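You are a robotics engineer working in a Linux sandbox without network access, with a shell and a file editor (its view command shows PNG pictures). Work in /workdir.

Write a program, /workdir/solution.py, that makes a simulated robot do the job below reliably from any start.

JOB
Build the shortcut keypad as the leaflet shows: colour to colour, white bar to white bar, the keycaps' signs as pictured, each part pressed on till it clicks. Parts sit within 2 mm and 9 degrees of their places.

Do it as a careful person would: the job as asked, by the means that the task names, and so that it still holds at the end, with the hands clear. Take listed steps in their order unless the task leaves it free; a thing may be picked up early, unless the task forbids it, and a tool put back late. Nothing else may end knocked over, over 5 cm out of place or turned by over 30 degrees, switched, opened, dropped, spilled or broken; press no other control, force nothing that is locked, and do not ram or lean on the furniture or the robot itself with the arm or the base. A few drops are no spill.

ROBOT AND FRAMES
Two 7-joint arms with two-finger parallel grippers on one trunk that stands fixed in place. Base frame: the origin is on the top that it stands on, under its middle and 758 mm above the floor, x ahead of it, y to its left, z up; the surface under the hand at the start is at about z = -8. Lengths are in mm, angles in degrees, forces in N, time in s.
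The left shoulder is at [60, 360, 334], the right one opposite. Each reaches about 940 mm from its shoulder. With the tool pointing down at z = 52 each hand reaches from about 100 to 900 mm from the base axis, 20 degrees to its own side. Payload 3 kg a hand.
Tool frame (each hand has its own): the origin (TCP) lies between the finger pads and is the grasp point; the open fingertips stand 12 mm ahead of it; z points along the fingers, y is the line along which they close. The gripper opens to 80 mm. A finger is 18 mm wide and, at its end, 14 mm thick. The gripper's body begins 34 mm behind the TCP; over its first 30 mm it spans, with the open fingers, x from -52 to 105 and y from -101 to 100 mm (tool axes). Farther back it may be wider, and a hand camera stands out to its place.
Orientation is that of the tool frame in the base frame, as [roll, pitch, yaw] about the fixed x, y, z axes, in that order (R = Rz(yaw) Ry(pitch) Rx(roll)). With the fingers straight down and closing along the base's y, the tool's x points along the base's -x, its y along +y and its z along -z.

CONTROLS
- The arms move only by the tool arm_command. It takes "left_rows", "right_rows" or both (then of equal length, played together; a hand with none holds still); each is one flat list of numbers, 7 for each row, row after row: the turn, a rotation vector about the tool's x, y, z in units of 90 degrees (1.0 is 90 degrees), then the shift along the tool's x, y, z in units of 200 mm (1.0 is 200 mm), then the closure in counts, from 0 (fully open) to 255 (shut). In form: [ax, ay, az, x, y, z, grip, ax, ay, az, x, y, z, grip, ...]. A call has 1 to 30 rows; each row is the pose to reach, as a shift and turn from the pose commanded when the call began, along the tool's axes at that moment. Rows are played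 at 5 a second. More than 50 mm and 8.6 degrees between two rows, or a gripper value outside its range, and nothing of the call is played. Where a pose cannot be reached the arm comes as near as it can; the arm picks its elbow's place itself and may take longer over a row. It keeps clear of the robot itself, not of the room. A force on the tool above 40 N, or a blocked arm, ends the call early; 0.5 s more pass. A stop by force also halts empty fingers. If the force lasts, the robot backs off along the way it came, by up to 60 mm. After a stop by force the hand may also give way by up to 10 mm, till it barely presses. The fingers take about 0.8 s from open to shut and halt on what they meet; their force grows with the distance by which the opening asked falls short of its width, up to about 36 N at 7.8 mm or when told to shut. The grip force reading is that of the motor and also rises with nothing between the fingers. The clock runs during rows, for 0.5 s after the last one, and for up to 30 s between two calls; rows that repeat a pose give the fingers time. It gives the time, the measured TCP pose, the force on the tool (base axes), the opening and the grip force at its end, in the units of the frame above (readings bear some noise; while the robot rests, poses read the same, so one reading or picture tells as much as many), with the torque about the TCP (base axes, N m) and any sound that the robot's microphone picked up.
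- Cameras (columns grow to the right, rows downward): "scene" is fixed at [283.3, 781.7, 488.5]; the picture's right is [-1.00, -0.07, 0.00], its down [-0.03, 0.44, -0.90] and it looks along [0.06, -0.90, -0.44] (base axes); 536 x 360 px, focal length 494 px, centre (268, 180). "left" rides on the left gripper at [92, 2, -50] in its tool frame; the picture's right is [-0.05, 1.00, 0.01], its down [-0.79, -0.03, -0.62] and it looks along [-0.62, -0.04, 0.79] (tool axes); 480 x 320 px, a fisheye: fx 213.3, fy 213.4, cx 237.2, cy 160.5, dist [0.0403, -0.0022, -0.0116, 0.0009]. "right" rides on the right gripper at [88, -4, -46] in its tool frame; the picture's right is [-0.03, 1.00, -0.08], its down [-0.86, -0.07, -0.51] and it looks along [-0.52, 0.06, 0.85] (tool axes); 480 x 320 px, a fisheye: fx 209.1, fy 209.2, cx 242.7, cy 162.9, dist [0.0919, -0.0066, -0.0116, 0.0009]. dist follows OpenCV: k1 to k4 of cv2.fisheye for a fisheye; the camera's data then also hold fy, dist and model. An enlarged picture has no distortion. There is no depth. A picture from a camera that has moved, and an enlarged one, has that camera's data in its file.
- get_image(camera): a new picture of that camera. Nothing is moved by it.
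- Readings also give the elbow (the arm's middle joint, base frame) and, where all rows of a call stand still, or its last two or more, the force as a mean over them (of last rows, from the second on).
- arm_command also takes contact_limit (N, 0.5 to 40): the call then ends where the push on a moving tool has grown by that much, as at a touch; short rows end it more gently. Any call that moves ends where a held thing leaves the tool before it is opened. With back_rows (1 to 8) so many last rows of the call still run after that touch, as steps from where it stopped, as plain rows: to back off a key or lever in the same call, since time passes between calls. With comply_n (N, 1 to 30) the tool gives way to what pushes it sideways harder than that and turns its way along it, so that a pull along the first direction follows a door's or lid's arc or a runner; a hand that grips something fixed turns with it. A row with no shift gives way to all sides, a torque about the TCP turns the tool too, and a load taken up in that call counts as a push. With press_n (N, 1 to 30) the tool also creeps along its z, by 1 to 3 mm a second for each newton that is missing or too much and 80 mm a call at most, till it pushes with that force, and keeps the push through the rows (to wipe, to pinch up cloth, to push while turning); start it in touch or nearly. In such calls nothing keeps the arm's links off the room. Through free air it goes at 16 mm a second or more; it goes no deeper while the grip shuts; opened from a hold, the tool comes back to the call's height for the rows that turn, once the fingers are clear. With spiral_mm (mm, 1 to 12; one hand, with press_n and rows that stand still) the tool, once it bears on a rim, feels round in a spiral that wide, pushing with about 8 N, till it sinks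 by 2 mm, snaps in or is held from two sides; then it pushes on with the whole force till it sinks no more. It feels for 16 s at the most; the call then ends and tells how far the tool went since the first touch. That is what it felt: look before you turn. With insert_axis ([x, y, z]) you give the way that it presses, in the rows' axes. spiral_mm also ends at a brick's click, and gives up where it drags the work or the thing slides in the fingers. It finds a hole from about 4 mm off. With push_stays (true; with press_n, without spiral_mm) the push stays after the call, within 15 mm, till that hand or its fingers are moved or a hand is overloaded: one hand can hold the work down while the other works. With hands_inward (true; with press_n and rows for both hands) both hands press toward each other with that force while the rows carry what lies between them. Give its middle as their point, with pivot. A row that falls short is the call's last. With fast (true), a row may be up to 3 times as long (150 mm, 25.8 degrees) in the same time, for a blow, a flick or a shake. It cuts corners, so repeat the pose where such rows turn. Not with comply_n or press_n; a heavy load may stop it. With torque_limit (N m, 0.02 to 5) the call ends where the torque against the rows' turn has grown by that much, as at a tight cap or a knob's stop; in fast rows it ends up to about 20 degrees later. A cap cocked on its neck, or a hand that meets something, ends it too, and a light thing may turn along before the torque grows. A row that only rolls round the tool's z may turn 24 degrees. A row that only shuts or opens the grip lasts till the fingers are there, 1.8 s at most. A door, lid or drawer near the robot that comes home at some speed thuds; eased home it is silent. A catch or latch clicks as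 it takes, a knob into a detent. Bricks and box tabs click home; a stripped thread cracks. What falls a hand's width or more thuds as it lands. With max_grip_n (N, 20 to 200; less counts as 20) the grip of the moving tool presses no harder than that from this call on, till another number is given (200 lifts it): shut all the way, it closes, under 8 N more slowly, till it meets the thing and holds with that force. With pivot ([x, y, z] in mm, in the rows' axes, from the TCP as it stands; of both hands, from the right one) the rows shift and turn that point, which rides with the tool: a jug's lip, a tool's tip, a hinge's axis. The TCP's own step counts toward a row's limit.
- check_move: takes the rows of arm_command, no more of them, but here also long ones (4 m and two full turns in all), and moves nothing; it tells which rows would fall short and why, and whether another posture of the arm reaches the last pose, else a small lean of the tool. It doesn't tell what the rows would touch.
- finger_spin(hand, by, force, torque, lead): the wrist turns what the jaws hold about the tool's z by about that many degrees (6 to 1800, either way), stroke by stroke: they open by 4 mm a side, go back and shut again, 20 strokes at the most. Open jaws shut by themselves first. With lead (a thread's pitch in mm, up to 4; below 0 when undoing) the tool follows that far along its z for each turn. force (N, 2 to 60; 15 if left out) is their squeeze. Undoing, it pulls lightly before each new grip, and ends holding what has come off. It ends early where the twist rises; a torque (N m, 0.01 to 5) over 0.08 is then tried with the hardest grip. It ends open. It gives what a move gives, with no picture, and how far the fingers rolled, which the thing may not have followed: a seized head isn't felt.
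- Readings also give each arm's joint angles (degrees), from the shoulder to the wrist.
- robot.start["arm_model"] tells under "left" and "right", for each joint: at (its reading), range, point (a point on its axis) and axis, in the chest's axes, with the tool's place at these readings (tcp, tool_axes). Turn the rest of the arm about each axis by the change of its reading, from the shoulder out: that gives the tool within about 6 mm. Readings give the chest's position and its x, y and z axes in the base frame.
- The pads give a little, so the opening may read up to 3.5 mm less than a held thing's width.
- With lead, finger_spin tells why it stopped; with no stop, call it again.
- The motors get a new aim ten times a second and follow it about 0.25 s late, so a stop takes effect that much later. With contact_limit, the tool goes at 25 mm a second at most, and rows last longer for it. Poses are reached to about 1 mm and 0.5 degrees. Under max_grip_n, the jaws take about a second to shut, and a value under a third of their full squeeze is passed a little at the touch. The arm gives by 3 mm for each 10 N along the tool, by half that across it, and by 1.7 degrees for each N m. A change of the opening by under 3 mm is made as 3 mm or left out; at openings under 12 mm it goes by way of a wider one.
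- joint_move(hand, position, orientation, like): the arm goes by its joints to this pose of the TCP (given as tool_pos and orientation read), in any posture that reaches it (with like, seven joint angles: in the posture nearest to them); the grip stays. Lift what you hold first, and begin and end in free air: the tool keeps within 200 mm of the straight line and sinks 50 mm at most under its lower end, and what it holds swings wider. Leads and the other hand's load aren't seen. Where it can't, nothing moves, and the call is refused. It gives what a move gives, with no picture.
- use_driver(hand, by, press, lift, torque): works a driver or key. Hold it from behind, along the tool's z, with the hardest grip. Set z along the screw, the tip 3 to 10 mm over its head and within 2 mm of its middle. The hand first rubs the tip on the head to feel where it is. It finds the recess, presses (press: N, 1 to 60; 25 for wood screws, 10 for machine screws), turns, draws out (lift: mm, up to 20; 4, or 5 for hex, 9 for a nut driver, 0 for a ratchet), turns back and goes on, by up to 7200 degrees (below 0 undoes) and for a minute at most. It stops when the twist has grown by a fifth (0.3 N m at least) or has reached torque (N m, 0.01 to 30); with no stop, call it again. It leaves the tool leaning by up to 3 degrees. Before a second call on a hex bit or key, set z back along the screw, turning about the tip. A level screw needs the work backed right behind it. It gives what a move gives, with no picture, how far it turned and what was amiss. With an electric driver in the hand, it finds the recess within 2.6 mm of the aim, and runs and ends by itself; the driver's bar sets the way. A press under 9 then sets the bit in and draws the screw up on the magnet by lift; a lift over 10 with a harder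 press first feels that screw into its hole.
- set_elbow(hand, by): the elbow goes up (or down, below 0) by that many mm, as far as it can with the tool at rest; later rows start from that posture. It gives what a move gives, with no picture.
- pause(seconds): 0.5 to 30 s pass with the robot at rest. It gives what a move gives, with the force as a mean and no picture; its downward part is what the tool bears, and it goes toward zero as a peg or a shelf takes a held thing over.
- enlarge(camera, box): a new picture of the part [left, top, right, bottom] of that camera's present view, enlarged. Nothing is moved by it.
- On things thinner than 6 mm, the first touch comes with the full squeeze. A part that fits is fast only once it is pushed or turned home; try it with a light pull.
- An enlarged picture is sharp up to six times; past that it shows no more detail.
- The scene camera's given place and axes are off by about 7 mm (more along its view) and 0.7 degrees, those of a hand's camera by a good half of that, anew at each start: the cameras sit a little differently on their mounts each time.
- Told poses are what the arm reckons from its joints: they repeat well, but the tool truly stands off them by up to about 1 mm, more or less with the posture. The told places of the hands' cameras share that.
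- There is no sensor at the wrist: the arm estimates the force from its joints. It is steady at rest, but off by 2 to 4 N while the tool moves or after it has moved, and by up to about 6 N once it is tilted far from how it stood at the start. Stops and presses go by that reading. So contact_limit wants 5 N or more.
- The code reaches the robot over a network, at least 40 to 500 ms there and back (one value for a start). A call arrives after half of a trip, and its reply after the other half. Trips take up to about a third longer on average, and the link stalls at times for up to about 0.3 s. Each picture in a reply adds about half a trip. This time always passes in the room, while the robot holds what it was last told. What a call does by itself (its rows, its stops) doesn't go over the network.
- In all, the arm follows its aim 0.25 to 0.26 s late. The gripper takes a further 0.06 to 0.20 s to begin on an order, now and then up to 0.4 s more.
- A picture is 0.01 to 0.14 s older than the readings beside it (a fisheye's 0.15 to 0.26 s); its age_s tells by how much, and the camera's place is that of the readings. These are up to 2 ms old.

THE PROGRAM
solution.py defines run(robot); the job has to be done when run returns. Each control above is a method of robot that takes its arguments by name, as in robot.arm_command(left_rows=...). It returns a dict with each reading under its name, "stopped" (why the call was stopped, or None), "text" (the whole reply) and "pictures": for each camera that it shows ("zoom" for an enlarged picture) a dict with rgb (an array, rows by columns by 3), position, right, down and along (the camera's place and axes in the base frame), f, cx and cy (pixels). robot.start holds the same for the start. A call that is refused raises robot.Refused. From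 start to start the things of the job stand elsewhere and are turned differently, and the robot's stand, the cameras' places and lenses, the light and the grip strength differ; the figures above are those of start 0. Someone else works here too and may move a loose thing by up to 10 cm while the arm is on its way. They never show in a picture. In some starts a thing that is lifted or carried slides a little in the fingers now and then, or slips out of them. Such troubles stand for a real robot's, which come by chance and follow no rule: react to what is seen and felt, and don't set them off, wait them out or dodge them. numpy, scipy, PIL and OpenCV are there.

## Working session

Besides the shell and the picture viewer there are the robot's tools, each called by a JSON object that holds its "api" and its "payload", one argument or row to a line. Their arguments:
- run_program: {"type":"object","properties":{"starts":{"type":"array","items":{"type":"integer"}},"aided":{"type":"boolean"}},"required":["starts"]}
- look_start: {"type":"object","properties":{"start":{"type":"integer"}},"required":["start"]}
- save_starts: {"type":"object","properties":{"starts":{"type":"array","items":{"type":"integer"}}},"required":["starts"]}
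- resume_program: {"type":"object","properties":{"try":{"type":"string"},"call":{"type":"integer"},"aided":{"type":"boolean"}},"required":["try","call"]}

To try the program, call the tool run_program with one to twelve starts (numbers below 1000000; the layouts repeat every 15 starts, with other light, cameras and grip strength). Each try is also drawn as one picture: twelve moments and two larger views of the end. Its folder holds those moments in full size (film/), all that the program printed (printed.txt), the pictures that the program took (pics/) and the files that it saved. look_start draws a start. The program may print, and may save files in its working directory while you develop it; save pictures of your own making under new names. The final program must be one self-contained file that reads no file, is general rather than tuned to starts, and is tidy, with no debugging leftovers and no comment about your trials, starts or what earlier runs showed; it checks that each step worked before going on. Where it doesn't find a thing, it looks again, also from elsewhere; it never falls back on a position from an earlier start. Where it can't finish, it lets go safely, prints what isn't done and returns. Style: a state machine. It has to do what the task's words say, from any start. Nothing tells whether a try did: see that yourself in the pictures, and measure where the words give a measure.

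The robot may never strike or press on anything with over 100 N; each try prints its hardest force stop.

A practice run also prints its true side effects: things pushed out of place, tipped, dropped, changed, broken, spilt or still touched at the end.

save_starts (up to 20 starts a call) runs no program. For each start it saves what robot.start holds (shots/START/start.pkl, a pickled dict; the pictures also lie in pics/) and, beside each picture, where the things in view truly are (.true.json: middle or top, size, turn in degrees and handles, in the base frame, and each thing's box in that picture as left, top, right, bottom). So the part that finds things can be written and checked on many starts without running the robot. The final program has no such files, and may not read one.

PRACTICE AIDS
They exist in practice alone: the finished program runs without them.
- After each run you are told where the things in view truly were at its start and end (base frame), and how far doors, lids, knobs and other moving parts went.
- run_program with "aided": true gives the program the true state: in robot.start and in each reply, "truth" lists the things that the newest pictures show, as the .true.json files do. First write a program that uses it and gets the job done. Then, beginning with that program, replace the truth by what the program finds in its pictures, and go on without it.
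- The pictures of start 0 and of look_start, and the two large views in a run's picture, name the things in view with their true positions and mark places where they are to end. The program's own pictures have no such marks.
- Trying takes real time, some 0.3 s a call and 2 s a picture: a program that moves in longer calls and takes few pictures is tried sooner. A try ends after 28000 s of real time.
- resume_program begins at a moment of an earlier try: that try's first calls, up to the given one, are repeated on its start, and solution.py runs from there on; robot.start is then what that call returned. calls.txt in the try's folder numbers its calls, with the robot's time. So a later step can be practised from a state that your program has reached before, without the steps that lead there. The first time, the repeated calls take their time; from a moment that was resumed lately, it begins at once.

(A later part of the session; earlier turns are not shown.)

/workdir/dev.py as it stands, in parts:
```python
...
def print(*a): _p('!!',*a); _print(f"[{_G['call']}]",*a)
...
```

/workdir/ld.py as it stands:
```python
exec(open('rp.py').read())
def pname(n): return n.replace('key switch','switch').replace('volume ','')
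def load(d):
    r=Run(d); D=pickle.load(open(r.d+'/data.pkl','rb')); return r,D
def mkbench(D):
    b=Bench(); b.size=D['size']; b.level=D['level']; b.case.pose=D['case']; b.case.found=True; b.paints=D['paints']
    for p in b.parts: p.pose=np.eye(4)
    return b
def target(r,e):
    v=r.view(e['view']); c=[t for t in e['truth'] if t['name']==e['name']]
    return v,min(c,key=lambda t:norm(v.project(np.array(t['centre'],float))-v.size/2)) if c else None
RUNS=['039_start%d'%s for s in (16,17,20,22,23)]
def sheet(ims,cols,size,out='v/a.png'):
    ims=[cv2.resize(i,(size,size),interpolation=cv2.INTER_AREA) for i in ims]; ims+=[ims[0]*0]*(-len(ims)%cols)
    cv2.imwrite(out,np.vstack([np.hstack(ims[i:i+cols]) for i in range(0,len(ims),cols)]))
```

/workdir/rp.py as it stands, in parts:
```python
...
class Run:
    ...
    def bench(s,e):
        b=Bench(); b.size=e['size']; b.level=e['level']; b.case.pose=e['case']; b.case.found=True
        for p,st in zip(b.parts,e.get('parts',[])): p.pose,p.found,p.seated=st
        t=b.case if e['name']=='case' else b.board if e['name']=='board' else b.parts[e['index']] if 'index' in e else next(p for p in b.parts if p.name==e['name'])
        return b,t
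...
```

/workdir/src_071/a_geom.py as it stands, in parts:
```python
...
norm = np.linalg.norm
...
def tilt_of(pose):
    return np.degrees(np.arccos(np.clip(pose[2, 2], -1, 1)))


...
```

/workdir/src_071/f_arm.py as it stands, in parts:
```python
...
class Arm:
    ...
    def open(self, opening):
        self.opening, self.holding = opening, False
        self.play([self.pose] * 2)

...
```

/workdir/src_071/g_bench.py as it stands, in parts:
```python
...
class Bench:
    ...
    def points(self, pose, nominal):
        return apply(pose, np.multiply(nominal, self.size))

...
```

View /workdir/runs/071_start195/film.png

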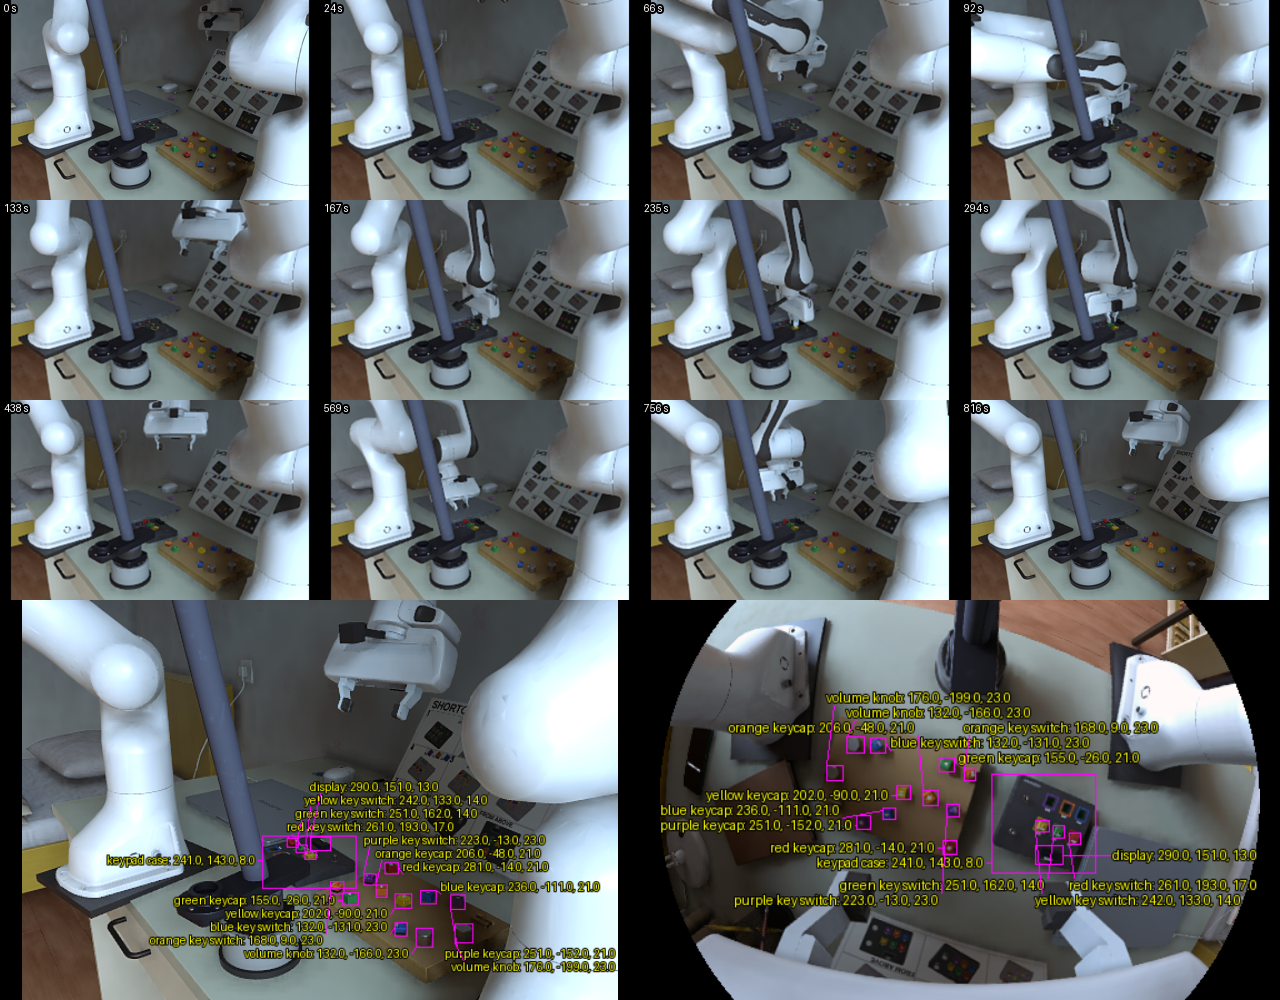

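```bash
cd /workdir && python t35.py 071_start195 4 330 58 66 67 69 74 81 82 83; cat src/c_kit.py
```

```text
# ---------------------------------------------------------------- the kit
# Sizes are nominal (mm); the kit's true size is measured. The case's frame lies in its printed marks, on the
# green socket, with x toward the knobs. A part's frame lies in its foot and is parallel to it once the part sits.

SOCKETS = {"yellow": (31.0, 0.0), "green": (0.0, 0.0), "red": (-31.0, 0.0),
           "purple": (31.0, -40.68), "orange": (0.0, -40.68), "blue": (-31.0, -40.68)}
SLOT = (0.0, 39.6)
SHAFTS = ((72.66, 25.18), (72.66, -31.01))
FLOORS = (3.6, -0.3, -20.3, 10.1)  # the parts' board, the case's top, the desk, a seated switch's top
TIPPED = 8
LYING_TILTS = {"display": (39, 90, 180), "switch": (77, 90, 136), "keycap": (98.5, 180), "knob": (88,)}
MARKS = oblong(92, 114, 0, 0, 1)
CASE_TOP = oblong(144.9, 119.6, -0.3, 21.4, -4.09)
CASE_WALLS = np.vstack([flanks(CASE_TOP), *(disc(3, 12, *xy, 8) for xy in SHAFTS)])
BOARD_TOP = oblong(230.7, 163.7, 0)
BOARD_WALLS = flanks(BOARD_TOP - (0, 0, 1.5))


def board_shape():
    shape = Shape(5.0)
    shape.solid([BOARD_TOP - (0, 0, 24), BOARD_TOP], edges=False)
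    shape.mark(BOARD_TOP)
    return shape


def case_shape():
    shape = Shape(3.1)
    for colour, (x, y) in SOCKETS.items():
        shape.mark(oblong(22.75, 22.75, 0, x, y), (colour, "dark"))
        shape.mark(oblong(17.93, 17.93, 0, x, y), ("dark", colour))
        shape.mark(oblong(8.8, 2.8, 0, x, y + 14.05), ("white", "dark"))
    shape.mark(oblong(15.6, 2.8, 0, 0, 52.79), ("white", "dark"))
    shape.solid([CASE_TOP - (0, 0, 20), CASE_TOP], edges=False)
    for x, y in SHAFTS:
        shape.solid([disc(3.2, z, x, y, 8) for z in (-0.3, 12.56)], edges=False)
    return shape


def switch_shape(colour):
    shape = Shape(1.37)
    shape.solid([oblong(15.19, 15.19, 4.7), oblong(15.19, 15.19, 9.71), oblong(11.95, 11.95, 11.29)], (colour,))
    shape.solid([oblong(5.88, 5.88, 11.29), oblong(5.88, 5.88, 14.26), oblong(4.44, 4.44, 14.94)], creases=True)
    shape.plug([oblong(11.6, 11.6, 0), oblong(13.59, 13.59, 1.2), oblong(13.59, 13.59, 4.7)])
    shape.mark(oblong(11.95, 11.95, 11.29))
    shape.mark(cross(3.81, 0.91, 15.1), ("black", colour))
    shape.mark(oblong(8.76, 2.4, 11.45, 0, 4.64), ("white", colour))
    shape.mark(apply(frame((0, 7.7, 7.42), (-90, 0, 0)), oblong(8.9, 3.55, 0)), ("white", colour))
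    return shape


def cap_shape(colour):
    shape, z = Shape(1.27), 11.11
    shape.solid([oblong(15.36, 15.36, 0.44), oblong(12.47, 12.47, 10.02)], (colour,), 1.0)
    signs = {"red": [oblong(5.89, 5.89, z)], "green": [np.array([[-2.17, -2.99, z], [2.81, 0, z], [-2.17, 2.99, z]])],
             "yellow": [oblong(2.07, 6.34, z, x) for x in (-1.93, 1.93)], "blue": [oblong(7.82, 2.0, z)],
             "orange": [cross(7.85, 2.04, z)], "purple": [disc(3.22, z, sides=20)]}
    for sign in signs[colour]:
        shape.mark(sign, ("white", colour))
    shape.mark(oblong(6.2, 6.2, 0.2)[::-1])
    return shape


def knob_shape():
    shape = Shape(1.5)
    shape.solid([disc(10.2, 0), disc(10.2, 14.71), disc(9.37, 15.52)], creases=True)
    shape.mark(disc(3.05, 0, sides=16)[::-1], ("black", "dark"))
    return shape


def display_shape():
    shape = Shape((2.5, 1.25, 1.07))
    shape.solid([oblong(39.63, 18.44, z) for z in (6.68, 13.93)], None, 0.44, True)
    shape.plug([oblong(21.0, 3.6, 0), oblong(23.0, 5.6, 1.2), oblong(23.0, 5.6, 6.3)])
    shape.mark(oblong(34.88, 12.16, 14.87, 0, -1.66))
    shape.spacing = 1.37
    shape.mark(oblong(15.56, 2.8, 14.93, 0, 7.05), ("white", "dark"))
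    return shape


def finger_shape(gap):
    shape = Shape(1.0)
    for side in (-1, 1):
        pad = [oblong(20, 15, z, 0, side * (gap / 2 + 7)) for z in (12.5, -6)]
        shape.solid(pad, edges=False)
        shape.solid([pad[1], oblong(26, 24, -36, 0, side * (gap / 2 + 30))], edges=False)
    return shape


class Thing:
    """Something with an edge model; pose is where it was last seen, found whether that still holds."""

    def __init__(self, name, shape):
        self.name, self.shape = name, shape
        self.extent = np.ptp(shape.corners, axis=0)
        self.middle = shape.corners.min(0) + self.extent / 2
        self.pose = None
        self.found = self.round = False


class Part(Thing):
    """seat: its foot's place in the case's frame; period: the turn after which it looks the same;
    hold: the fingertips' height over its foot; tip: how far past its middle a leaning pad's lower corner lies;
    travel: how far it goes in from the first possible touch; entry: how far, once it is surely past the rim."""

    def __init__(self, kind, colour, shape, seat, period, hold, tip, travel):
        super().__init__(f"{colour} {kind}" if colour else kind, shape)
        self.kind, self.colour = kind, colour
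        self.seat, self.period, self.hold, self.tip = np.array(seat), period, hold, tip
        self.travel, self.entry = travel, 0.88 * travel - 0.8
        self.round = period < 90
        self.seated = False
        girth = norm(shape.corners[:, :2], axis=1)
        self.waist = shape.corners[girth > girth.max() - 0.1].mean(0)
        self.expected = None
        self.lying, self.leaning = self.attitudes(LYING_TILTS[kind], 90, 12), self.attitudes(range(18, 180, 18), 30, 15)

    def attitudes(self, tilts, roll_step, yaw_step):
        """The ways in which the part can be turned at these tilts."""
        return [upright((0, 0, 0), yaw) @ spun(frame(turn=(tilt, 0, 0)), roll) for tilt in tilts
                for roll in range(0, self.period if tilt < 180 else 1, roll_step) for yaw in range(0, 360, yaw_step)]

    @property
    def tipped(self):
        return tilt_of(self.pose) > TIPPED


def leaflet_steps():
    """The parts in the leaflet's order: display, switches and keycaps row by row, knobs."""
    periods = {"green": 360, "yellow": 180, "blue": 180}
    return ([Part("display", None, display_shape(), (*SLOT, -6.1), 360, 7.6, 7.5, 5.8)]
            + [Part("switch", c, switch_shape(c), (*xy, -4.9), 360, 6.4, 5, 4.6) for c, xy in SOCKETS.items()]
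            + [Part("keycap", c, cap_shape(c), (*xy, 6.8), periods.get(c, 90), 1.2, 0.8, 3.5) for c, xy in SOCKETS.items()]
            + [Part("knob", None, knob_shape(), (*xy, 2.45), 30, 7.0, 8.8, 10.3) for xy in SHAFTS])
```

View /workdir/v/a.png

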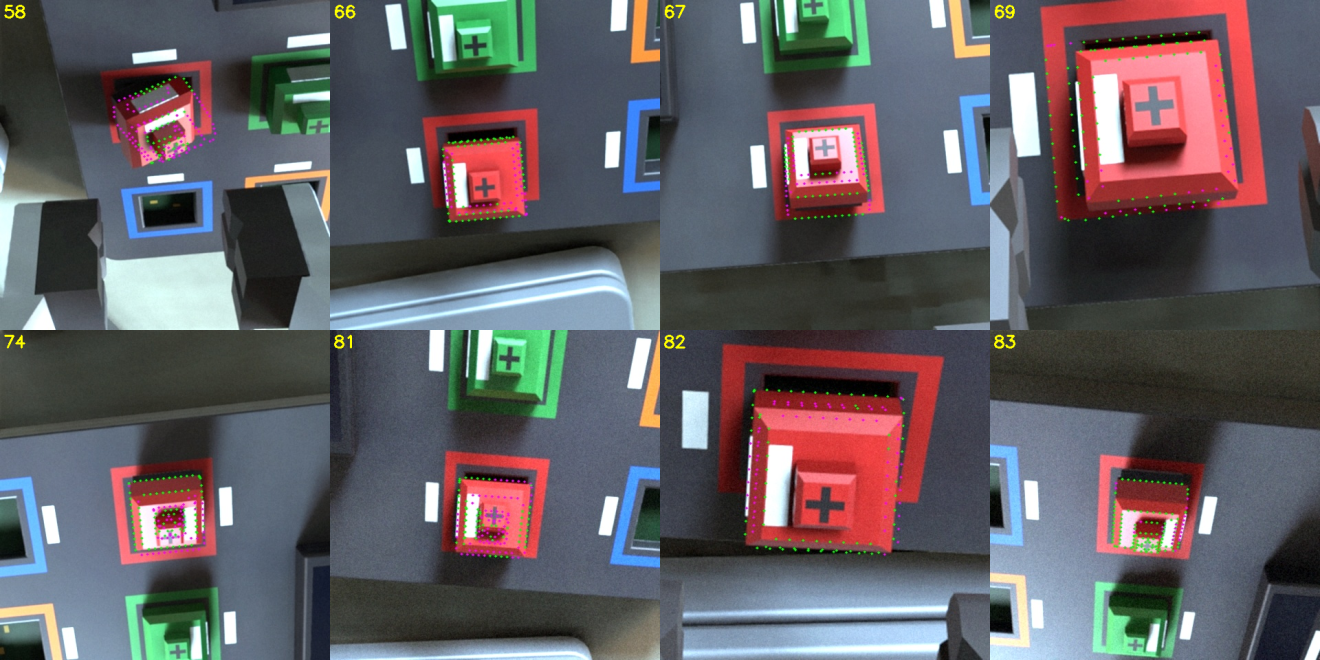

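```bash
cd /workdir && cat src/d_fit.py; cat t36.py
```

```text
# ---------------------------------------------------------------- pictures and model fitting

GLARE = 200  # next to anything this bright, an edge counts whatever its colours


def camera_pose(picture):
    left, _, right = np.linalg.svd(np.array([picture["right"], picture["down"], picture["along"]], float).T)
    pose = frame(picture["position"])
    pose[:3, :3] = left @ right
    return pose


class Mount:
    """Where a hand's camera sits on the tool: as told, and as calibrated."""

    def __init__(self, told):
        self.told = told
        self.true = told.copy()
        self.calibrated = False


class View:
    """An enlarged, and so undistorted, picture of a hand's camera."""

    def __init__(self, picture, mount, gap):
        self.rgb = np.ascontiguousarray(picture["rgb"], np.uint8)
        self.f = picture["f"]
        self.centre = np.array([picture["cx"], picture["cy"]]) - 0.5
        self.size = np.array(self.rgb.shape[1::-1])
        self.mount, self.gap = mount, gap
        self.tool = camera_pose(picture) @ inv(mount.told)
        self.log = np.log(self.rgb.astype(np.float32) + np.float32(6 + 0.15 * self.rgb.mean()))

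    @property
    def camera(self):
        return self.tool @ self.mount.true

    def pixels(self, local):
        return local[..., :2] / np.maximum(local[..., 2:], 1.0) * self.f + self.centre

    def project(self, points):
        return self.pixels(apply(inv(self.camera), points))

    def on_level(self, pixels, z):
        """Where the rays through these pixels meet the height z."""
        flat = (np.asarray(pixels, float) - self.centre) / self.f
        camera = self.camera
        rays = np.concatenate([flat, np.ones_like(flat[..., :1])], -1) @ camera[:3, :3].T
        return camera[:3, 3] + rays * (z - camera[2, 3]) / np.minimum(rays[..., 2:], -1e-3)

    def sample(self, image, pixels):
        columns, rows = np.clip(np.rint(pixels), 0, self.size - 1).astype(int).T
        return image[rows, columns]

    def shows(self, pixels, margin=3):
        return ((pixels > margin) & (pixels < self.size - 1 - margin)).all(-1)


def hidden(points, eye, solids):
    """Which points lie behind one of the convex solids, seen from the eye."""
    behind = np.zeros(len(points), bool)
    for walls in solids:
        start = points @ walls[:, :3].T + walls[:, 3] + 0.1
        rise = walls[:, :3] @ eye + walls[:, 3] + 0.1 - start
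        meets = -start / np.where(abs(rise) < 1e-9, 1e-9, rise)
        behind |= np.where(rise < 0, meets, 0).max(1, initial=0) < np.where(rise >= 0, meets, 1).min(1, initial=1)
    return behind


class Outline:
    """The edge points of a shape that a view shows; poses are in the camera's frame."""

    def __init__(self, view, shape, pose, blockers=()):
        table, eye = shape.table, inv(pose)[:3, 3]
        sight = unit(eye - table[:, :3])
        first, second = (table[:, 9:12] * sight).sum(1) > 0.03, (table[:, 12:15] * sight).sum(1) > 0.03
        keep = (first != second) | (first & (table[:, 17] > 0))
        keep[keep] = ~hidden(table[keep, :3], eye, shape.solids)
        facing = keep.sum()
        for other, other_pose in blockers:
            back = inv(other_pose)
            keep[keep] = ~hidden(apply(back @ pose, table[keep, :3]), back[:3, 3], other.solids)
        keep[keep] = view.shows(view.pixels(apply(pose, table[keep, :3])))
        table, sight, outer = table[keep], sight[keep], (first != second)[keep]
        across = unit(np.cross(table[:, 3:6], sight))
        across *= np.sign((across * table[:, 6:9]).sum(1))[:, None]
        bulge = np.where(outer[:, None], -across, unit(table[:, 9:12] + table[:, 12:15]))
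        self.view = view
        self.in_sight = keep.sum() / max(facing, 1)
        self.points = table[:, :3] + bulge * table[:, 16:17]
        self.tint = table[:, 15].astype(int)
        self.tints = shape.tints
        self.pixels = self.at(pose)
        along = unit(view.pixels(apply(pose, self.points + 0.1 * table[:, 3:6])) - self.pixels)
        normals = along[:, ::-1] * (1, -1)
        inward = view.pixels(apply(pose, self.points + 0.1 * across)) - self.pixels
        self.normals = normals * np.sign((normals * inward).sum(1))[:, None]
        depth = apply(pose, self.points)[:, 2].mean() if len(table) else pose[2, 3]
        self.px_per_mm = view.f / max(depth, 20.0)

    def at(self, pose):
        return self.view.pixels(apply(pose, self.points))

    def snap(self, reach):
        """Looks across each edge, up to reach pixels, for the picture's own edge."""
        if not len(self.points):
            self.targets, self.found = self.pixels, np.zeros(0, bool)
            return
        steps = np.arange(-np.ceil(reach) - 4, np.ceil(reach) + 4.1, 0.5)
        along = self.normals[:, ::-1] * (1, -1)
        profile = 0
        for side in np.linspace(-1, 1, 7) * np.clip(0.4 * self.px_per_mm, 1, 4):
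            grid = ((self.pixels + side * along)[:, None] + steps[:, None] * self.normals[:, None]).astype(np.float32)
            profile = profile + cv2.remap(self.view.log, grid, None, cv2.INTER_LINEAR, borderMode=cv2.BORDER_REPLICATE)
        slope = gaussian_filter1d(profile, 2.0, axis=1, order=1) * (2 / 7)
        wanted = np.array([contrasts(*t).T if t else np.zeros((3, 2)) for t in self.tints])[self.tint]
        steep = norm(slope, axis=2)
        tinted = (self.tint > 0) & (self.view.sample(self.view.rgb, self.pixels + steps[0] * self.normals).min(1) < GLARE)
        strength = np.sqrt(steep * np.where(tinted[:, None], (slope @ wanted).max(2).clip(0), steep))
        middle, inner = strength[:, 1:-1], steps[1:-1]
        peaks = (middle >= strength[:, :-2]) & (middle >= strength[:, 2:]) & (abs(inner) <= reach)
        merit = peaks * middle ** 0.7 * np.exp(-0.7 * (inner / reach) ** 2)
        k, rows = merit.argmax(1) + 1, np.arange(len(merit))
        before, top, after = strength[rows, k - 1], strength[rows, k], strength[rows, k + 1]
        offset = steps[k] + 0.25 * np.clip((before - after) / np.minimum(before - 2 * top + after, -1e-9), -1, 1)
        self.targets = self.pixels + offset[:, None] * self.normals
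        self.found = peaks[rows, k - 1] & (top > np.where(self.tint > 0, 0.025, 0.04))

    def errors(self, pose):
        return ((self.at(pose) - self.targets) * self.normals).sum(1)[self.found]

    def agreement(self, pose):
        """The share of the edge points that lie on an edge of the picture; small marks weigh more."""
        close = abs(self.errors(pose)) < max(0.8, 0.2 * self.px_per_mm)
        weights = np.maximum(np.bincount(self.tint), 10.0)[self.tint] ** -0.7
        return weights[self.found][close].sum() / max(weights.sum(), 2)

    def off_hue(self, colour):
        """How far the picture's hue just inside the edges of this paint is from that paint's, in steps from paint to paint;
        for a bare part, from grey."""
        painted = np.array([(tint[0] if tint else None) == colour for tint in self.tints])[self.tint]
        rgb = self.view.sample(self.view.rgb, (self.pixels + 1.2 * self.px_per_mm * self.normals)[painted])
        chroma = (rgb @ CHROMA / (rgb.mean(1, keepdims=True) + 10)).sum(0) / max(len(rgb), 1)
        if colour is None:
            return np.interp(norm(chroma), (0.2, 0.4), (0, 1))
        step = np.interp((bearing(chroma) - HUES["red"]) % 360 + HUES["red"], [*HUES.values(), HUES["red"] + 360], range(7))
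        return np.interp(norm(chroma), (0, 0.25), (0.8, min(abs(wrap(step - list(HUES).index(colour), 6)), 1.5)))


def refine(terms, poses_of, start, spread, reaches=(1.0, 0.6, 0.4, 0.4)):
    """Moves the parameters till the shapes' edges lie on the pictures' edges.

    terms: (view, shape, blockers); poses_of(parameters) gives each term's pose in its camera's frame;
    spread: how far each parameter is expected to lie from zero.
    Gives the parameters and each term's agreement.
    """
    x, spread = np.array(start, float), np.asarray(spread, float)
    for reach in reaches:
        outlines = [Outline(view, shape, pose, blockers) for (view, shape, blockers), pose in zip(terms, poses_of(x))]
        noise, tolerance = [], []
        for outline in outlines:
            pixels = max(reach * outline.px_per_mm, 1.5 + reach)
            outline.snap(pixels)
            noise += [max(0.7, 0.12 * outline.px_per_mm)] * outline.found.sum()
            tolerance += [pixels / 4] * outline.found.sum()

        def errors(at):
            return np.concatenate([outline.errors(pose) for outline, pose in zip(outlines, poses_of(at))])

        now = errors(x)
        slopes = np.array([(errors(x + 1e-3 * step) - now) / 1e-3 for step in np.eye(len(x))]).T
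        change = np.zeros(len(x))
        for _ in range(6):
            weight = 1 / (1 + ((now + slopes @ change) / tolerance) ** 2) ** 2 / np.square(noise)
            change = -np.linalg.solve(slopes.T * weight @ slopes + np.diag(spread ** -2),
                                      slopes.T @ (weight * now) + x / spread ** 2)
        x += change
    return x, [outline.agreement(pose) for outline, pose in zip(outlines, poses_of(x))]


def edge_maps(image, tints):
    """For each tint and each of 16 directions, how much of an edge each pixel has (0 to 1)."""
    image = cv2.GaussianBlur(image, (0, 0), 0.7)
    gx, gy = cv2.Sobel(image, cv2.CV_32F, 1, 0, scale=0.125), cv2.Sobel(image, cv2.CV_32F, 0, 1, scale=0.125)
    maps = np.zeros((len(tints), 16) + image.shape[:2], np.float32)
    for i, tint in enumerate(tints):
        wanted = contrasts(*tint)[0].astype(np.float32) if tint else None
        dx, dy = (gx @ wanted, gy @ wanted) if tint else (gx, gy)
        slopes = [dx * float(np.cos(k * np.pi / 8)) + dy * float(np.sin(k * np.pi / 8)) for k in range(8)]
        slopes = slopes + [-s for s in slopes] if tint else [norm(s, axis=2) for s in slopes] * 2
        for k in range(16):
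            excess = np.maximum(slopes[k] - abs(slopes[(k + 4) % 16]), 0)
            maps[i, k] = excess / (excess + 0.08)
    return maps


def search(view, shape, guesses, reach, grain, blockers=()):
    """Slides each guessed pose (camera frame) over the picture, up to reach mm in steps of grain mm.

    Gives (score, index of the guess, shift in pixels), best first.
    """
    outlines = [Outline(view, shape, guess, blockers) for guess in guesses]
    seen = [outline for outline in outlines if len(outline.points) >= 8]
    if not seen:
        return []
    shrink = max(1.0, grain * seen[0].px_per_mm)
    half = int(np.ceil(reach * seen[0].px_per_mm / shrink))
    every = np.vstack([outline.pixels for outline in seen])
    corner = every.min(0) - (half + 2) * shrink
    extent = np.ceil((every.max(0) - corner) / shrink).astype(int) + half + 3
    warp = np.array([[shrink, 0, corner[0]], [0, shrink, corner[1]]])
    image = cv2.warpAffine(cv2.GaussianBlur(view.log, (0, 0), 0.4 * shrink), warp, (int(extent[0]), int(extent[1])),
                           flags=cv2.INTER_LINEAR | cv2.WARP_INVERSE_MAP, borderMode=cv2.BORDER_REPLICATE)
    windows = sliding_window_view(edge_maps(image, shape.tints), (2 * half + 1,) * 2, axis=(2, 3))
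    results = []
    for index, outline in enumerate(outlines):
        if len(outline.points) < 8:
            continue
        some = np.unique(np.linspace(0, len(outline.points) - 1, 160).astype(int))
        cell = np.rint((outline.pixels[some] - corner) / shrink).astype(int) - half
        way = np.rint(bearing(outline.normals[some].T) / 22.5).astype(int) % 16
        votes = windows[outline.tint[some], way, cell[:, 1], cell[:, 0]].mean(0)
        row, column = np.unravel_index(votes.argmax(), votes.shape)
        results.append((float(votes[row, column]), index, (np.array([column, row]) - half) * shrink))
    return sorted(results, key=lambda result: -result[0])

exec(open('ld.py').read())
from multiprocessing import Pool
cv2.setNumThreads(1)
r=Run(sys.argv[1]); lo,hi=int(sys.argv[2]),int(sys.argv[3])
def work(e):
    b,t=r.bench(e); v=r.view(e['view']); B=[x for x in r.log if x['name']=='board']
    if B: b.board.pose=B[0]['pose']
    t0=time.time(); p,q=b.find_loose(v,t,e['guess'],t.extent[0]/2+2 if e['state']=='survey' else 18)
    return f"v{e['view']} {e['name']} was q{e['q']:.2f} t{tilt_of(e['pose']):.0f} u{b.underside(t,e['pose'])-b.level:.1f} | q{q:.2f} f{b.flaws(v,t,p):.2f} t{tilt_of(p):.0f} u{b.underside(t,p)-b.level:.1f} {b.points(p,t.middle)} {time.time()-t0:.1f}s"
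print('\n'.join(Pool(2).map(work,[e for e in r.log if lo<=e['view']<=hi and e['index']>=0 and e['state'] in('survey','approach')])))
```

```bash
cd /workdir && cat dev.py; grep -l "strays.pkl" *.py; ls -la strays.pkl
```

```text
# ======== development tail
import time as _time, pickle as _pickle, sys as _sys
np.set_printoptions(precision=2,suppress=True,linewidth=200)
_G=dict(n=0,pic=0,call=0,log=[],state='',clock=0,t0=_time.time(),brief=[])
_LOG=open('log.txt','w')
def _p(*a): _LOG.write(' '.join(str(x) for x in a)+'\n'); _LOG.flush()
_print=print
def print(*a): _p('!!',*a); _print(f"[{_G['call']}]",*a)
def _show(p): return f'{p[:3,3]}{turn_of(p).round(1)}'
def _overlay(view,shape,pose,blockers,tag):
    im=cv2.convertScaleAbs(view.rgb[...,::-1].copy(),alpha=min(2.5,100/view.rgb.mean()))
    o=Outline(view,shape,pose,blockers); o.snap(max(2,.4*o.px_per_mm))
    e=abs(((o.pixels-o.targets)*o.normals).sum(1))
    for u,f,k in zip(o.pixels,o.found,e): cv2.circle(im,(int(u[0]*16),int(u[1]*16)),20 if o.px_per_mm>4 else 10,(0,255,0) if f and k<max(.7,.17*o.px_per_mm) else (255,0,255),-1,cv2.LINE_AA,4)
    cv2.imwrite(f"o{view.id:03d}_{_G['state']}_{tag.replace(' ','_')}.jpg",im)
def _wrap(cls,name):
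    def deco(f):
        old=getattr(cls,name)
        def new(self,*a,**k): return f(old,self,*a,**k)
        new.__name__=name; setattr(cls,name,new)
    return deco
@_wrap(View,'__init__')
def _(old,self,picture,*a):
    old(self,picture,*a); _G['pic']+=1; self.id=_G['pic']
    _G.setdefault('views',{})[self.id]=dict(pic={k:v for k,v in picture.items() if k!='rgb'},gap=self.gap,told=self.mount.told,true=self.mount.true)
def _rec(self,view,thing,guess,r,what):
    _p(f'   {what} v{view.id} {thing.name} q={r[1]:.2f}',_show(r[0]),'d',_show(inv(guess)@r[0]),f'hue {self.flaws(view,thing,r[0]):.2f} tilt {tilt_of(r[0]):.0f} under {self.underside(thing,r[0])-self.level:.1f}' if thing in self.parts else '')
    _G['log'].append(dict(state=_G['state'],view=view.id,name=thing.name,pose=r[0],q=r[1],size=self.size,level=self.level,case=self.case.pose,guess=guess,index=self.parts.index(thing) if thing in self.parts else -1,parts=[(p.pose,p.found,p.seated) for p in self.parts]))
    if _G['state']!='survey': _overlay(view,thing.shape,self.seen(view,r[0]),self.blockers(view,thing),thing.name)
@_wrap(Bench,'find')
def _(old,self,view,thing,guesses,*a,**k):
    _G['in']=_G.get('in',0)+1
    try: r=old(self,view,thing,guesses,*a,**k)
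    finally: _G['in']-=1
    if not _G['in']: _rec(self,view,thing,guesses[0],r,'find')
    return r
@_wrap(Bench,'settle')
def _(old,self,view,thing,guess,*a,**k):
    r=old(self,view,thing,guess,*a,**k)
    if not _G.get('in'): _rec(self,view,thing,guess,r,'settle')
    return r
@_wrap(Bench,'stand_off')
def _(old,self,*a):
    r=old(self,*a); _p('   STAND',a[1].name,r and round(r,2),_show(inv(self.seat(a[1]))@a[2])) if _G['state']!='approach' or r is not None else 0; return r
@_wrap(Arm,'centre')
def _(old,self,goal,tol):
    n=_G['call']; e0=(self.pose-goal)[:2,3]; old(self,goal,tol); _p('   CENTRE',tol,goal[:3,3],'calls',_G['call']-n,'first',e0,'left',(self.pose-goal)[:2,3])
@_wrap(Bench,'correct_height')
def _(old,self,m,e): old(self,m,e); _p('   TOUCH',round(e,2),round(self.level,2))
@_wrap(Bench,'calibrate')
def _(old,self,mount,s):
    old(self,mount,s); _p('   CAL',len(s),_show(inv(mount.told)@mount.true),self.size,self.level)
for _n in('find_held','find_loose'):
    @_wrap(Bench,_n)
    def _(old,self,view,part,x,*a,_n=_n,**k):
        g=view.tool@x if _n=='find_held' else x; _G['in']=_G.get('in',0)+1
        try: r=old(self,view,part,x,*a,**k)
        finally: _G['in']-=1
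        _rec(self,view,part,g,r,_n); return r
for _n in 'park choose scout map_room find_case calibrate survey prepare approach grip carry align press check push set_down recover finish touch examine insert change_arm slide_case release'.split():
    if hasattr(Job,_n):
        @_wrap(Job,_n)
        def _(old,self,_n=_n):
            _G['state']=_n; pl=self.plan
            if _n!='choose': _p(f"== {_n} call {_G['call']} t={_G['clock']:.0f} real={_time.time()-_G['t0']:.0f} {self.arm.side} {pl.part.name if pl else ''}")
            if _n=='approach':
                t=pl.part.pose@pl.grasp
                _p(f'   PLAN cost {pl.cost:.1f} {pl.arm.side} yaw {pl.yaw} rest {None if pl.rest is None else _show(pl.rest)} grasp {wrap(yaw_of(pl.grasp@DOWN),90):.0f}/{np.degrees(np.arcsin(pl.grasp[2,0])):.0f} twist {pl.arm.twist(t):.0f} radius {pl.arm.radius(t[:3,3]):.0f} hand {self.planner.hand_room(pl.arm,t):.0f} fingers',np.array(self.planner.finger_room(pl.part,pl.part.pose,pl.grasp)))
            if _n in('push','set_down','find_case','survey','calibrate','examine'): _G['brief'].append(_n+(':'+pl.part.name if pl and _n in('push','set_down') else ''))
            r=old(self)
            if _n=='map_room': np.save('room.npy',self.bench.room)
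            if _n=='survey':
                for p in self.bench.parts: _p('   PART',p.name,p.found,_show(p.pose))
            return r
class _Spy:
    def __init__(s,robot): s._r=robot; s.start=robot.start; s.Refused=robot.Refused
    def __getattr__(s,n):
        def f(**k):
            _G['call']+=1; r=getattr(s._r,n)(**k); _G['clock']=r.get('clock',_G['clock'])
            if n=='arm_command':
                side='left' if 'left_rows' in k else 'right'; o={a:b for a,b in k.items() if 'rows' not in a and a!='insert_axis'}
                extra=[l[:110] for l in r['text'].split('\n') if not l.startswith(('left','right','chest','clock','stops so','head pan'))]
                _p(f"      #{_G['call']} {len(k[side+'_rows'])//7}r",o or '',r[side+'_tool_pos'],'F',r[side+'_wrist_force'],'gap',r[side+'_finger_gap'],extra or '',f"{np.rint(r[side+'_joint angles']).astype(int)} E{np.rint(r[side+'_elbow']).astype(int)}" if len(k[side+'_rows'])>34 and _G['state'] not in('align','insert','press','push','grip','touch') else '')
            elif n in('set_elbow','joint_move'): _p(f"      #{_G['call']} {n}",np.rint(r[k['hand']+'_joint angles']).astype(int),r[k['hand']+'_elbow'],r['stopped'] or '')
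            elif n=='check_move' and 'short' in r['text']: _p('      check:',r['text'][:200])
            return r
        return f
def run(robot):
    try: Job(_Spy(robot)).run()
    finally:
        _pickle.dump(dict(log=_G['log'],views=_G.get('views')),open('fits.pkl','wb')); _print(_G['brief'],'pics',_G['pic'],'real',round(_time.time()-_G['t0']))
t68.py
t69.py
-rw-r--r-- 1 agent agent 228238035 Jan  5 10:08 strays.pkl
```

```bash
cd /workdir && cat t68.py; echo ------; cat t69.py; echo -----; cat t70.py; echo ----; cat x12.py
```

```text
exec(open('ld.py').read())
cases=[]
for d in sorted(glob.glob('runs/05[0236]_*')+glob.glob('runs/04*_*')+glob.glob('runs/039_*')):
    try: r=Run(d[5:])
    except Exception: continue
    used={e['view'] for e in r.log if e['name']!='board'}; L=r.log; first=True
    for k,e in enumerate(L):
        if e['state']=='survey' and e['view']-1 not in used and e['name']!='board' and not any(x['view']==e['view'] for x in L[:k]):
            if first:
                first=False
                if d[5:8] in('053','052'):
                    for idx in (0,13,14):
                        a=next((x for x in L[k:] if x['state']=='approach' and x['index']==idx and x['q']>.7),None)
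                        if a: cases.append((d[5:],e['view']-1,k,idx,a,'first'))
                continue
            if e['name'] not in('knob','display'): continue
            a=next((x for x in L[k:] if x['state']=='approach' and x['index']==e['index'] and x['q']>.72),None)
            if d[5:]=='056_start19' and e['name']=='knob' and e['index']==13: a=dict(e,pose=frame((362,-11,15.7),(180,0,0)))
            if a: cases.append((d[5:],e['view']-1,k,e['index'],a,'stray'))
out=[]
for n,i,k,idx,a,kind in cases:
    r=Run(n); b,_=r.bench(r.log[k]); t=b.parts[idx]; v=r.view(i); top=TopView(v,b.level+12); m=b.points(a['pose'],t.middle)
    if v.shows(v.project(m)): out.append(dict(run=n,view=i,idx=idx,kind=kind,top=top.__dict__,true=v.on_level(v.project(m),b.level+12),tilt=round(tilt_of(a['pose'])),under=round(b.underside(t,a['pose'])-b.level),
        taken=[v.on_level(v.project(b.centre(p)),b.level+12) for p in b.parts if p.found and not p.seated and p is not t]))
pickle.dump(out,open('strays.pkl','wb')); print(len(out))
------
exec(open('ld.py').read())
P=leaflet_steps(); first=[]
for c in pickle.load(open('strays.pkl','rb')):
    top=TopView.__new__(TopView); top.__dict__=c['top']; t=P[c['idx']]
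    sp=sorted([(s-(norm((p[:3,3]-c['true'])[:2]+(40,40))/400)**2,p[:3,3]) for s,p in top.parts(t) if all(norm(p[:3,3]-o)>10 for o in c['taken'])],key=lambda x:-x[0])
    k=next((k for k,(s,p) in enumerate(sp) if abs(p-c['true']).max()<t.extent[0]/2+1),None)
    if c['kind']=='first': first.append(k)
    else: print(c['run'],c['view'],t.name,'tilt',c['tilt'],'under',c['under'],'rank',k,'' if k is None else f"{sp[k][0]:.2f} off {norm(sp[k][1]-c['true']):.0f}",f'8th {sp[min(7,len(sp)-1)][0]:.2f}')
print(first)
-----
import pickle, numpy as np
exec(''.join(open(f).read() for f in sorted(__import__('glob').glob('src/[a-z]_*.py'))))
np.set_printoptions(precision=0,suppress=True,linewidth=200)
s=pickle.load(open('shots/12/start.pkl','rb'))
L=Linkage(s['arm_model']['right'],s['chest position'])
def chain(j):
    pose=np.eye(4); out=[]
    for axis,point,angle in zip(L.axes,L.points,np.array(j)-L.zero):
        out.append((apply(pose,point),pose[:3,:3]@axis))
        pose=pose@frame(point,axis*angle)@frame(-point)
    return out,pose@L.tool
root=np.array([60,360,334.])
for j in ([64,59.1,24.5,50.5,-27.9,101.6,-15.8],[74,56,2,47,-10,100,-22],[75,44,2,87,-18,58,-55],[70,38,3,98,-3,44,-118],[71,40,1,96,0,44,24]):
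    c,t=chain(j); p,a=c[5]; a=a*np.sign(-a[0])
    w=apply(t,(0,0,-WRIST)); b=apply(upright(w,bearing(w[:2]-(60,-360))),(-88,80,0))
    print(j,'tool',t[:3,3],'wrist',p,'bulge',p+80*a,round(norm(p+80*a-root)),'simple',b,round(norm(b-root)))
----
PATIENCE=18
_D=dict(done=set(),rng=None)
@_wrap(Job,'carry')
def _(old,self):
    b,arm,part=self.bench,self.arm,self.plan.part; i=b.parts.index(part)
    if _D['rng'] is None: _D['rng']=np.random.default_rng(int(abs(b.case.pose[0,3])*100))
    rng=_D['rng']
    if i in _D['done'] or rng.random()>(.4 if i==0 else .42 if i<7 else .35): _D['done'].add(i); return old(self)
    _D['done'].add(i)
    place=arm.pose[:3,3]+min(rng.uniform(0.3,1.05),1)*(self.goal()-arm.pose)[:3,3]
    goal=tool_pose((*place[:2],b.level+47),yaw_of(arm.pose@DOWN),rng.uniform(5,45))
    if not self.route(goal): return old(self)
    self.move(goal); arm.open(arm.gap+12); arm.play([arm.pose]*3); arm.go(tool_pose(goal[:3,3],yaw_of(goal@DOWN)),slack=20)
    _G['brief'].append('DROP '+part.name)
    raise Trouble('dropped '+part.name)
@_wrap(Job,'finish')
def _(old,self):
    part=next((p for p in self.bench.parts if not p.seated),None)
    if part is None or self.arm.holding: return old(self)
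    print('GAVE UP',part.name); self.rounds=self.surveys=0; self.planner.mishaps=[]
    for p in self.bench.parts:
        if p is part or part.kind=='switch' and p.colour==part.colour: p.seated=True; p.found=False
    return self.choose
_old_getattr=_Spy.__getattr__
def _ga(s,n):
    f=_old_getattr(s,n)
    def g(**k):
        r=f(**k)
        if r.get('truth'): _D['truth']=r['truth']
        return r
    return g
_Spy.__getattr__=_ga
_rec0=_rec
def _rec(self,view,thing,guess,r,what):
    _rec0(self,view,thing,guess,r,what)
    c=[t for t in _D.get('truth',[]) if t['name'].replace('key switch','switch').replace('volume ','')==thing.name]
    if c:
        m=self.points(r[0],thing.middle); t=min(c,key=lambda t:norm(m-t['centre'])); _p('      TRUTH tilt',t['tilt'],'err',(m-t['centre']).round(1))
```

```bash
cd /workdir && cat > t76.py <<'E'
exec(open('ld.py').read())
import re
rows=[]
for d in sorted(glob.glob('runs/066_*')):
    try: r=Run(d[5:])
    except Exception as x: print(d,x); continue
    lines=open(d+'/log.txt').read().split('\n'); k=-1; gripped=0
    for i,l in enumerate(lines):
        if l.startswith('== grip'): gripped+=1
        if re.match(r'   (find|settle|find_loose|find_held) v\d+ ',l):
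            k+=1; e=r.log[k]; assert f"v{e['view']} " in l,(l,e['view'])
            if e['state']=='approach' and 'find_loose' in l and 'TRUTH' in lines[i+1]:
                m=re.match(r'\s+TRUTH tilt (\S+) err \[(.*)\]',lines[i+1]); err=np.array(m[2].split(),float); b,t=r.bench(e)
                rows.append(dict(run=d[5:],k=k,view=e['view'],name=e['name'],index=e['index'],tilt=float(m[1]),centre=b.points(e['pose'],t.middle)-err,err=err,ftilt=tilt_of(e['pose']),q=e['q'],g=gripped))
pickle.dump(rows,open('rows66.pkl','wb'))
last=None
for x in rows:
    if x['tilt']>8 or x['ftilt']>8 or x['q']<.6:
        key=(x['run'],x['index'],x['g'])
        if key!=last: print(f"\n{x['run'][9:]} {x['name']} T{x['tilt']:.0f}:",end=' ')
        last=key
        bad=abs(x['tilt']-x['ftilt'])>15 or norm(x['err'])>4
        print(f"v{x['view']} q{x['q']:.2f}"+(f"**t{x['ftilt']:.0f}e{norm(x['err']):.0f}" if bad else ''),end=' | ')
E
python t76.py
```

```text
Still running in the background as job /tmp/bash_jobs.1000/feb554d5dc9d (pid 23387).
```

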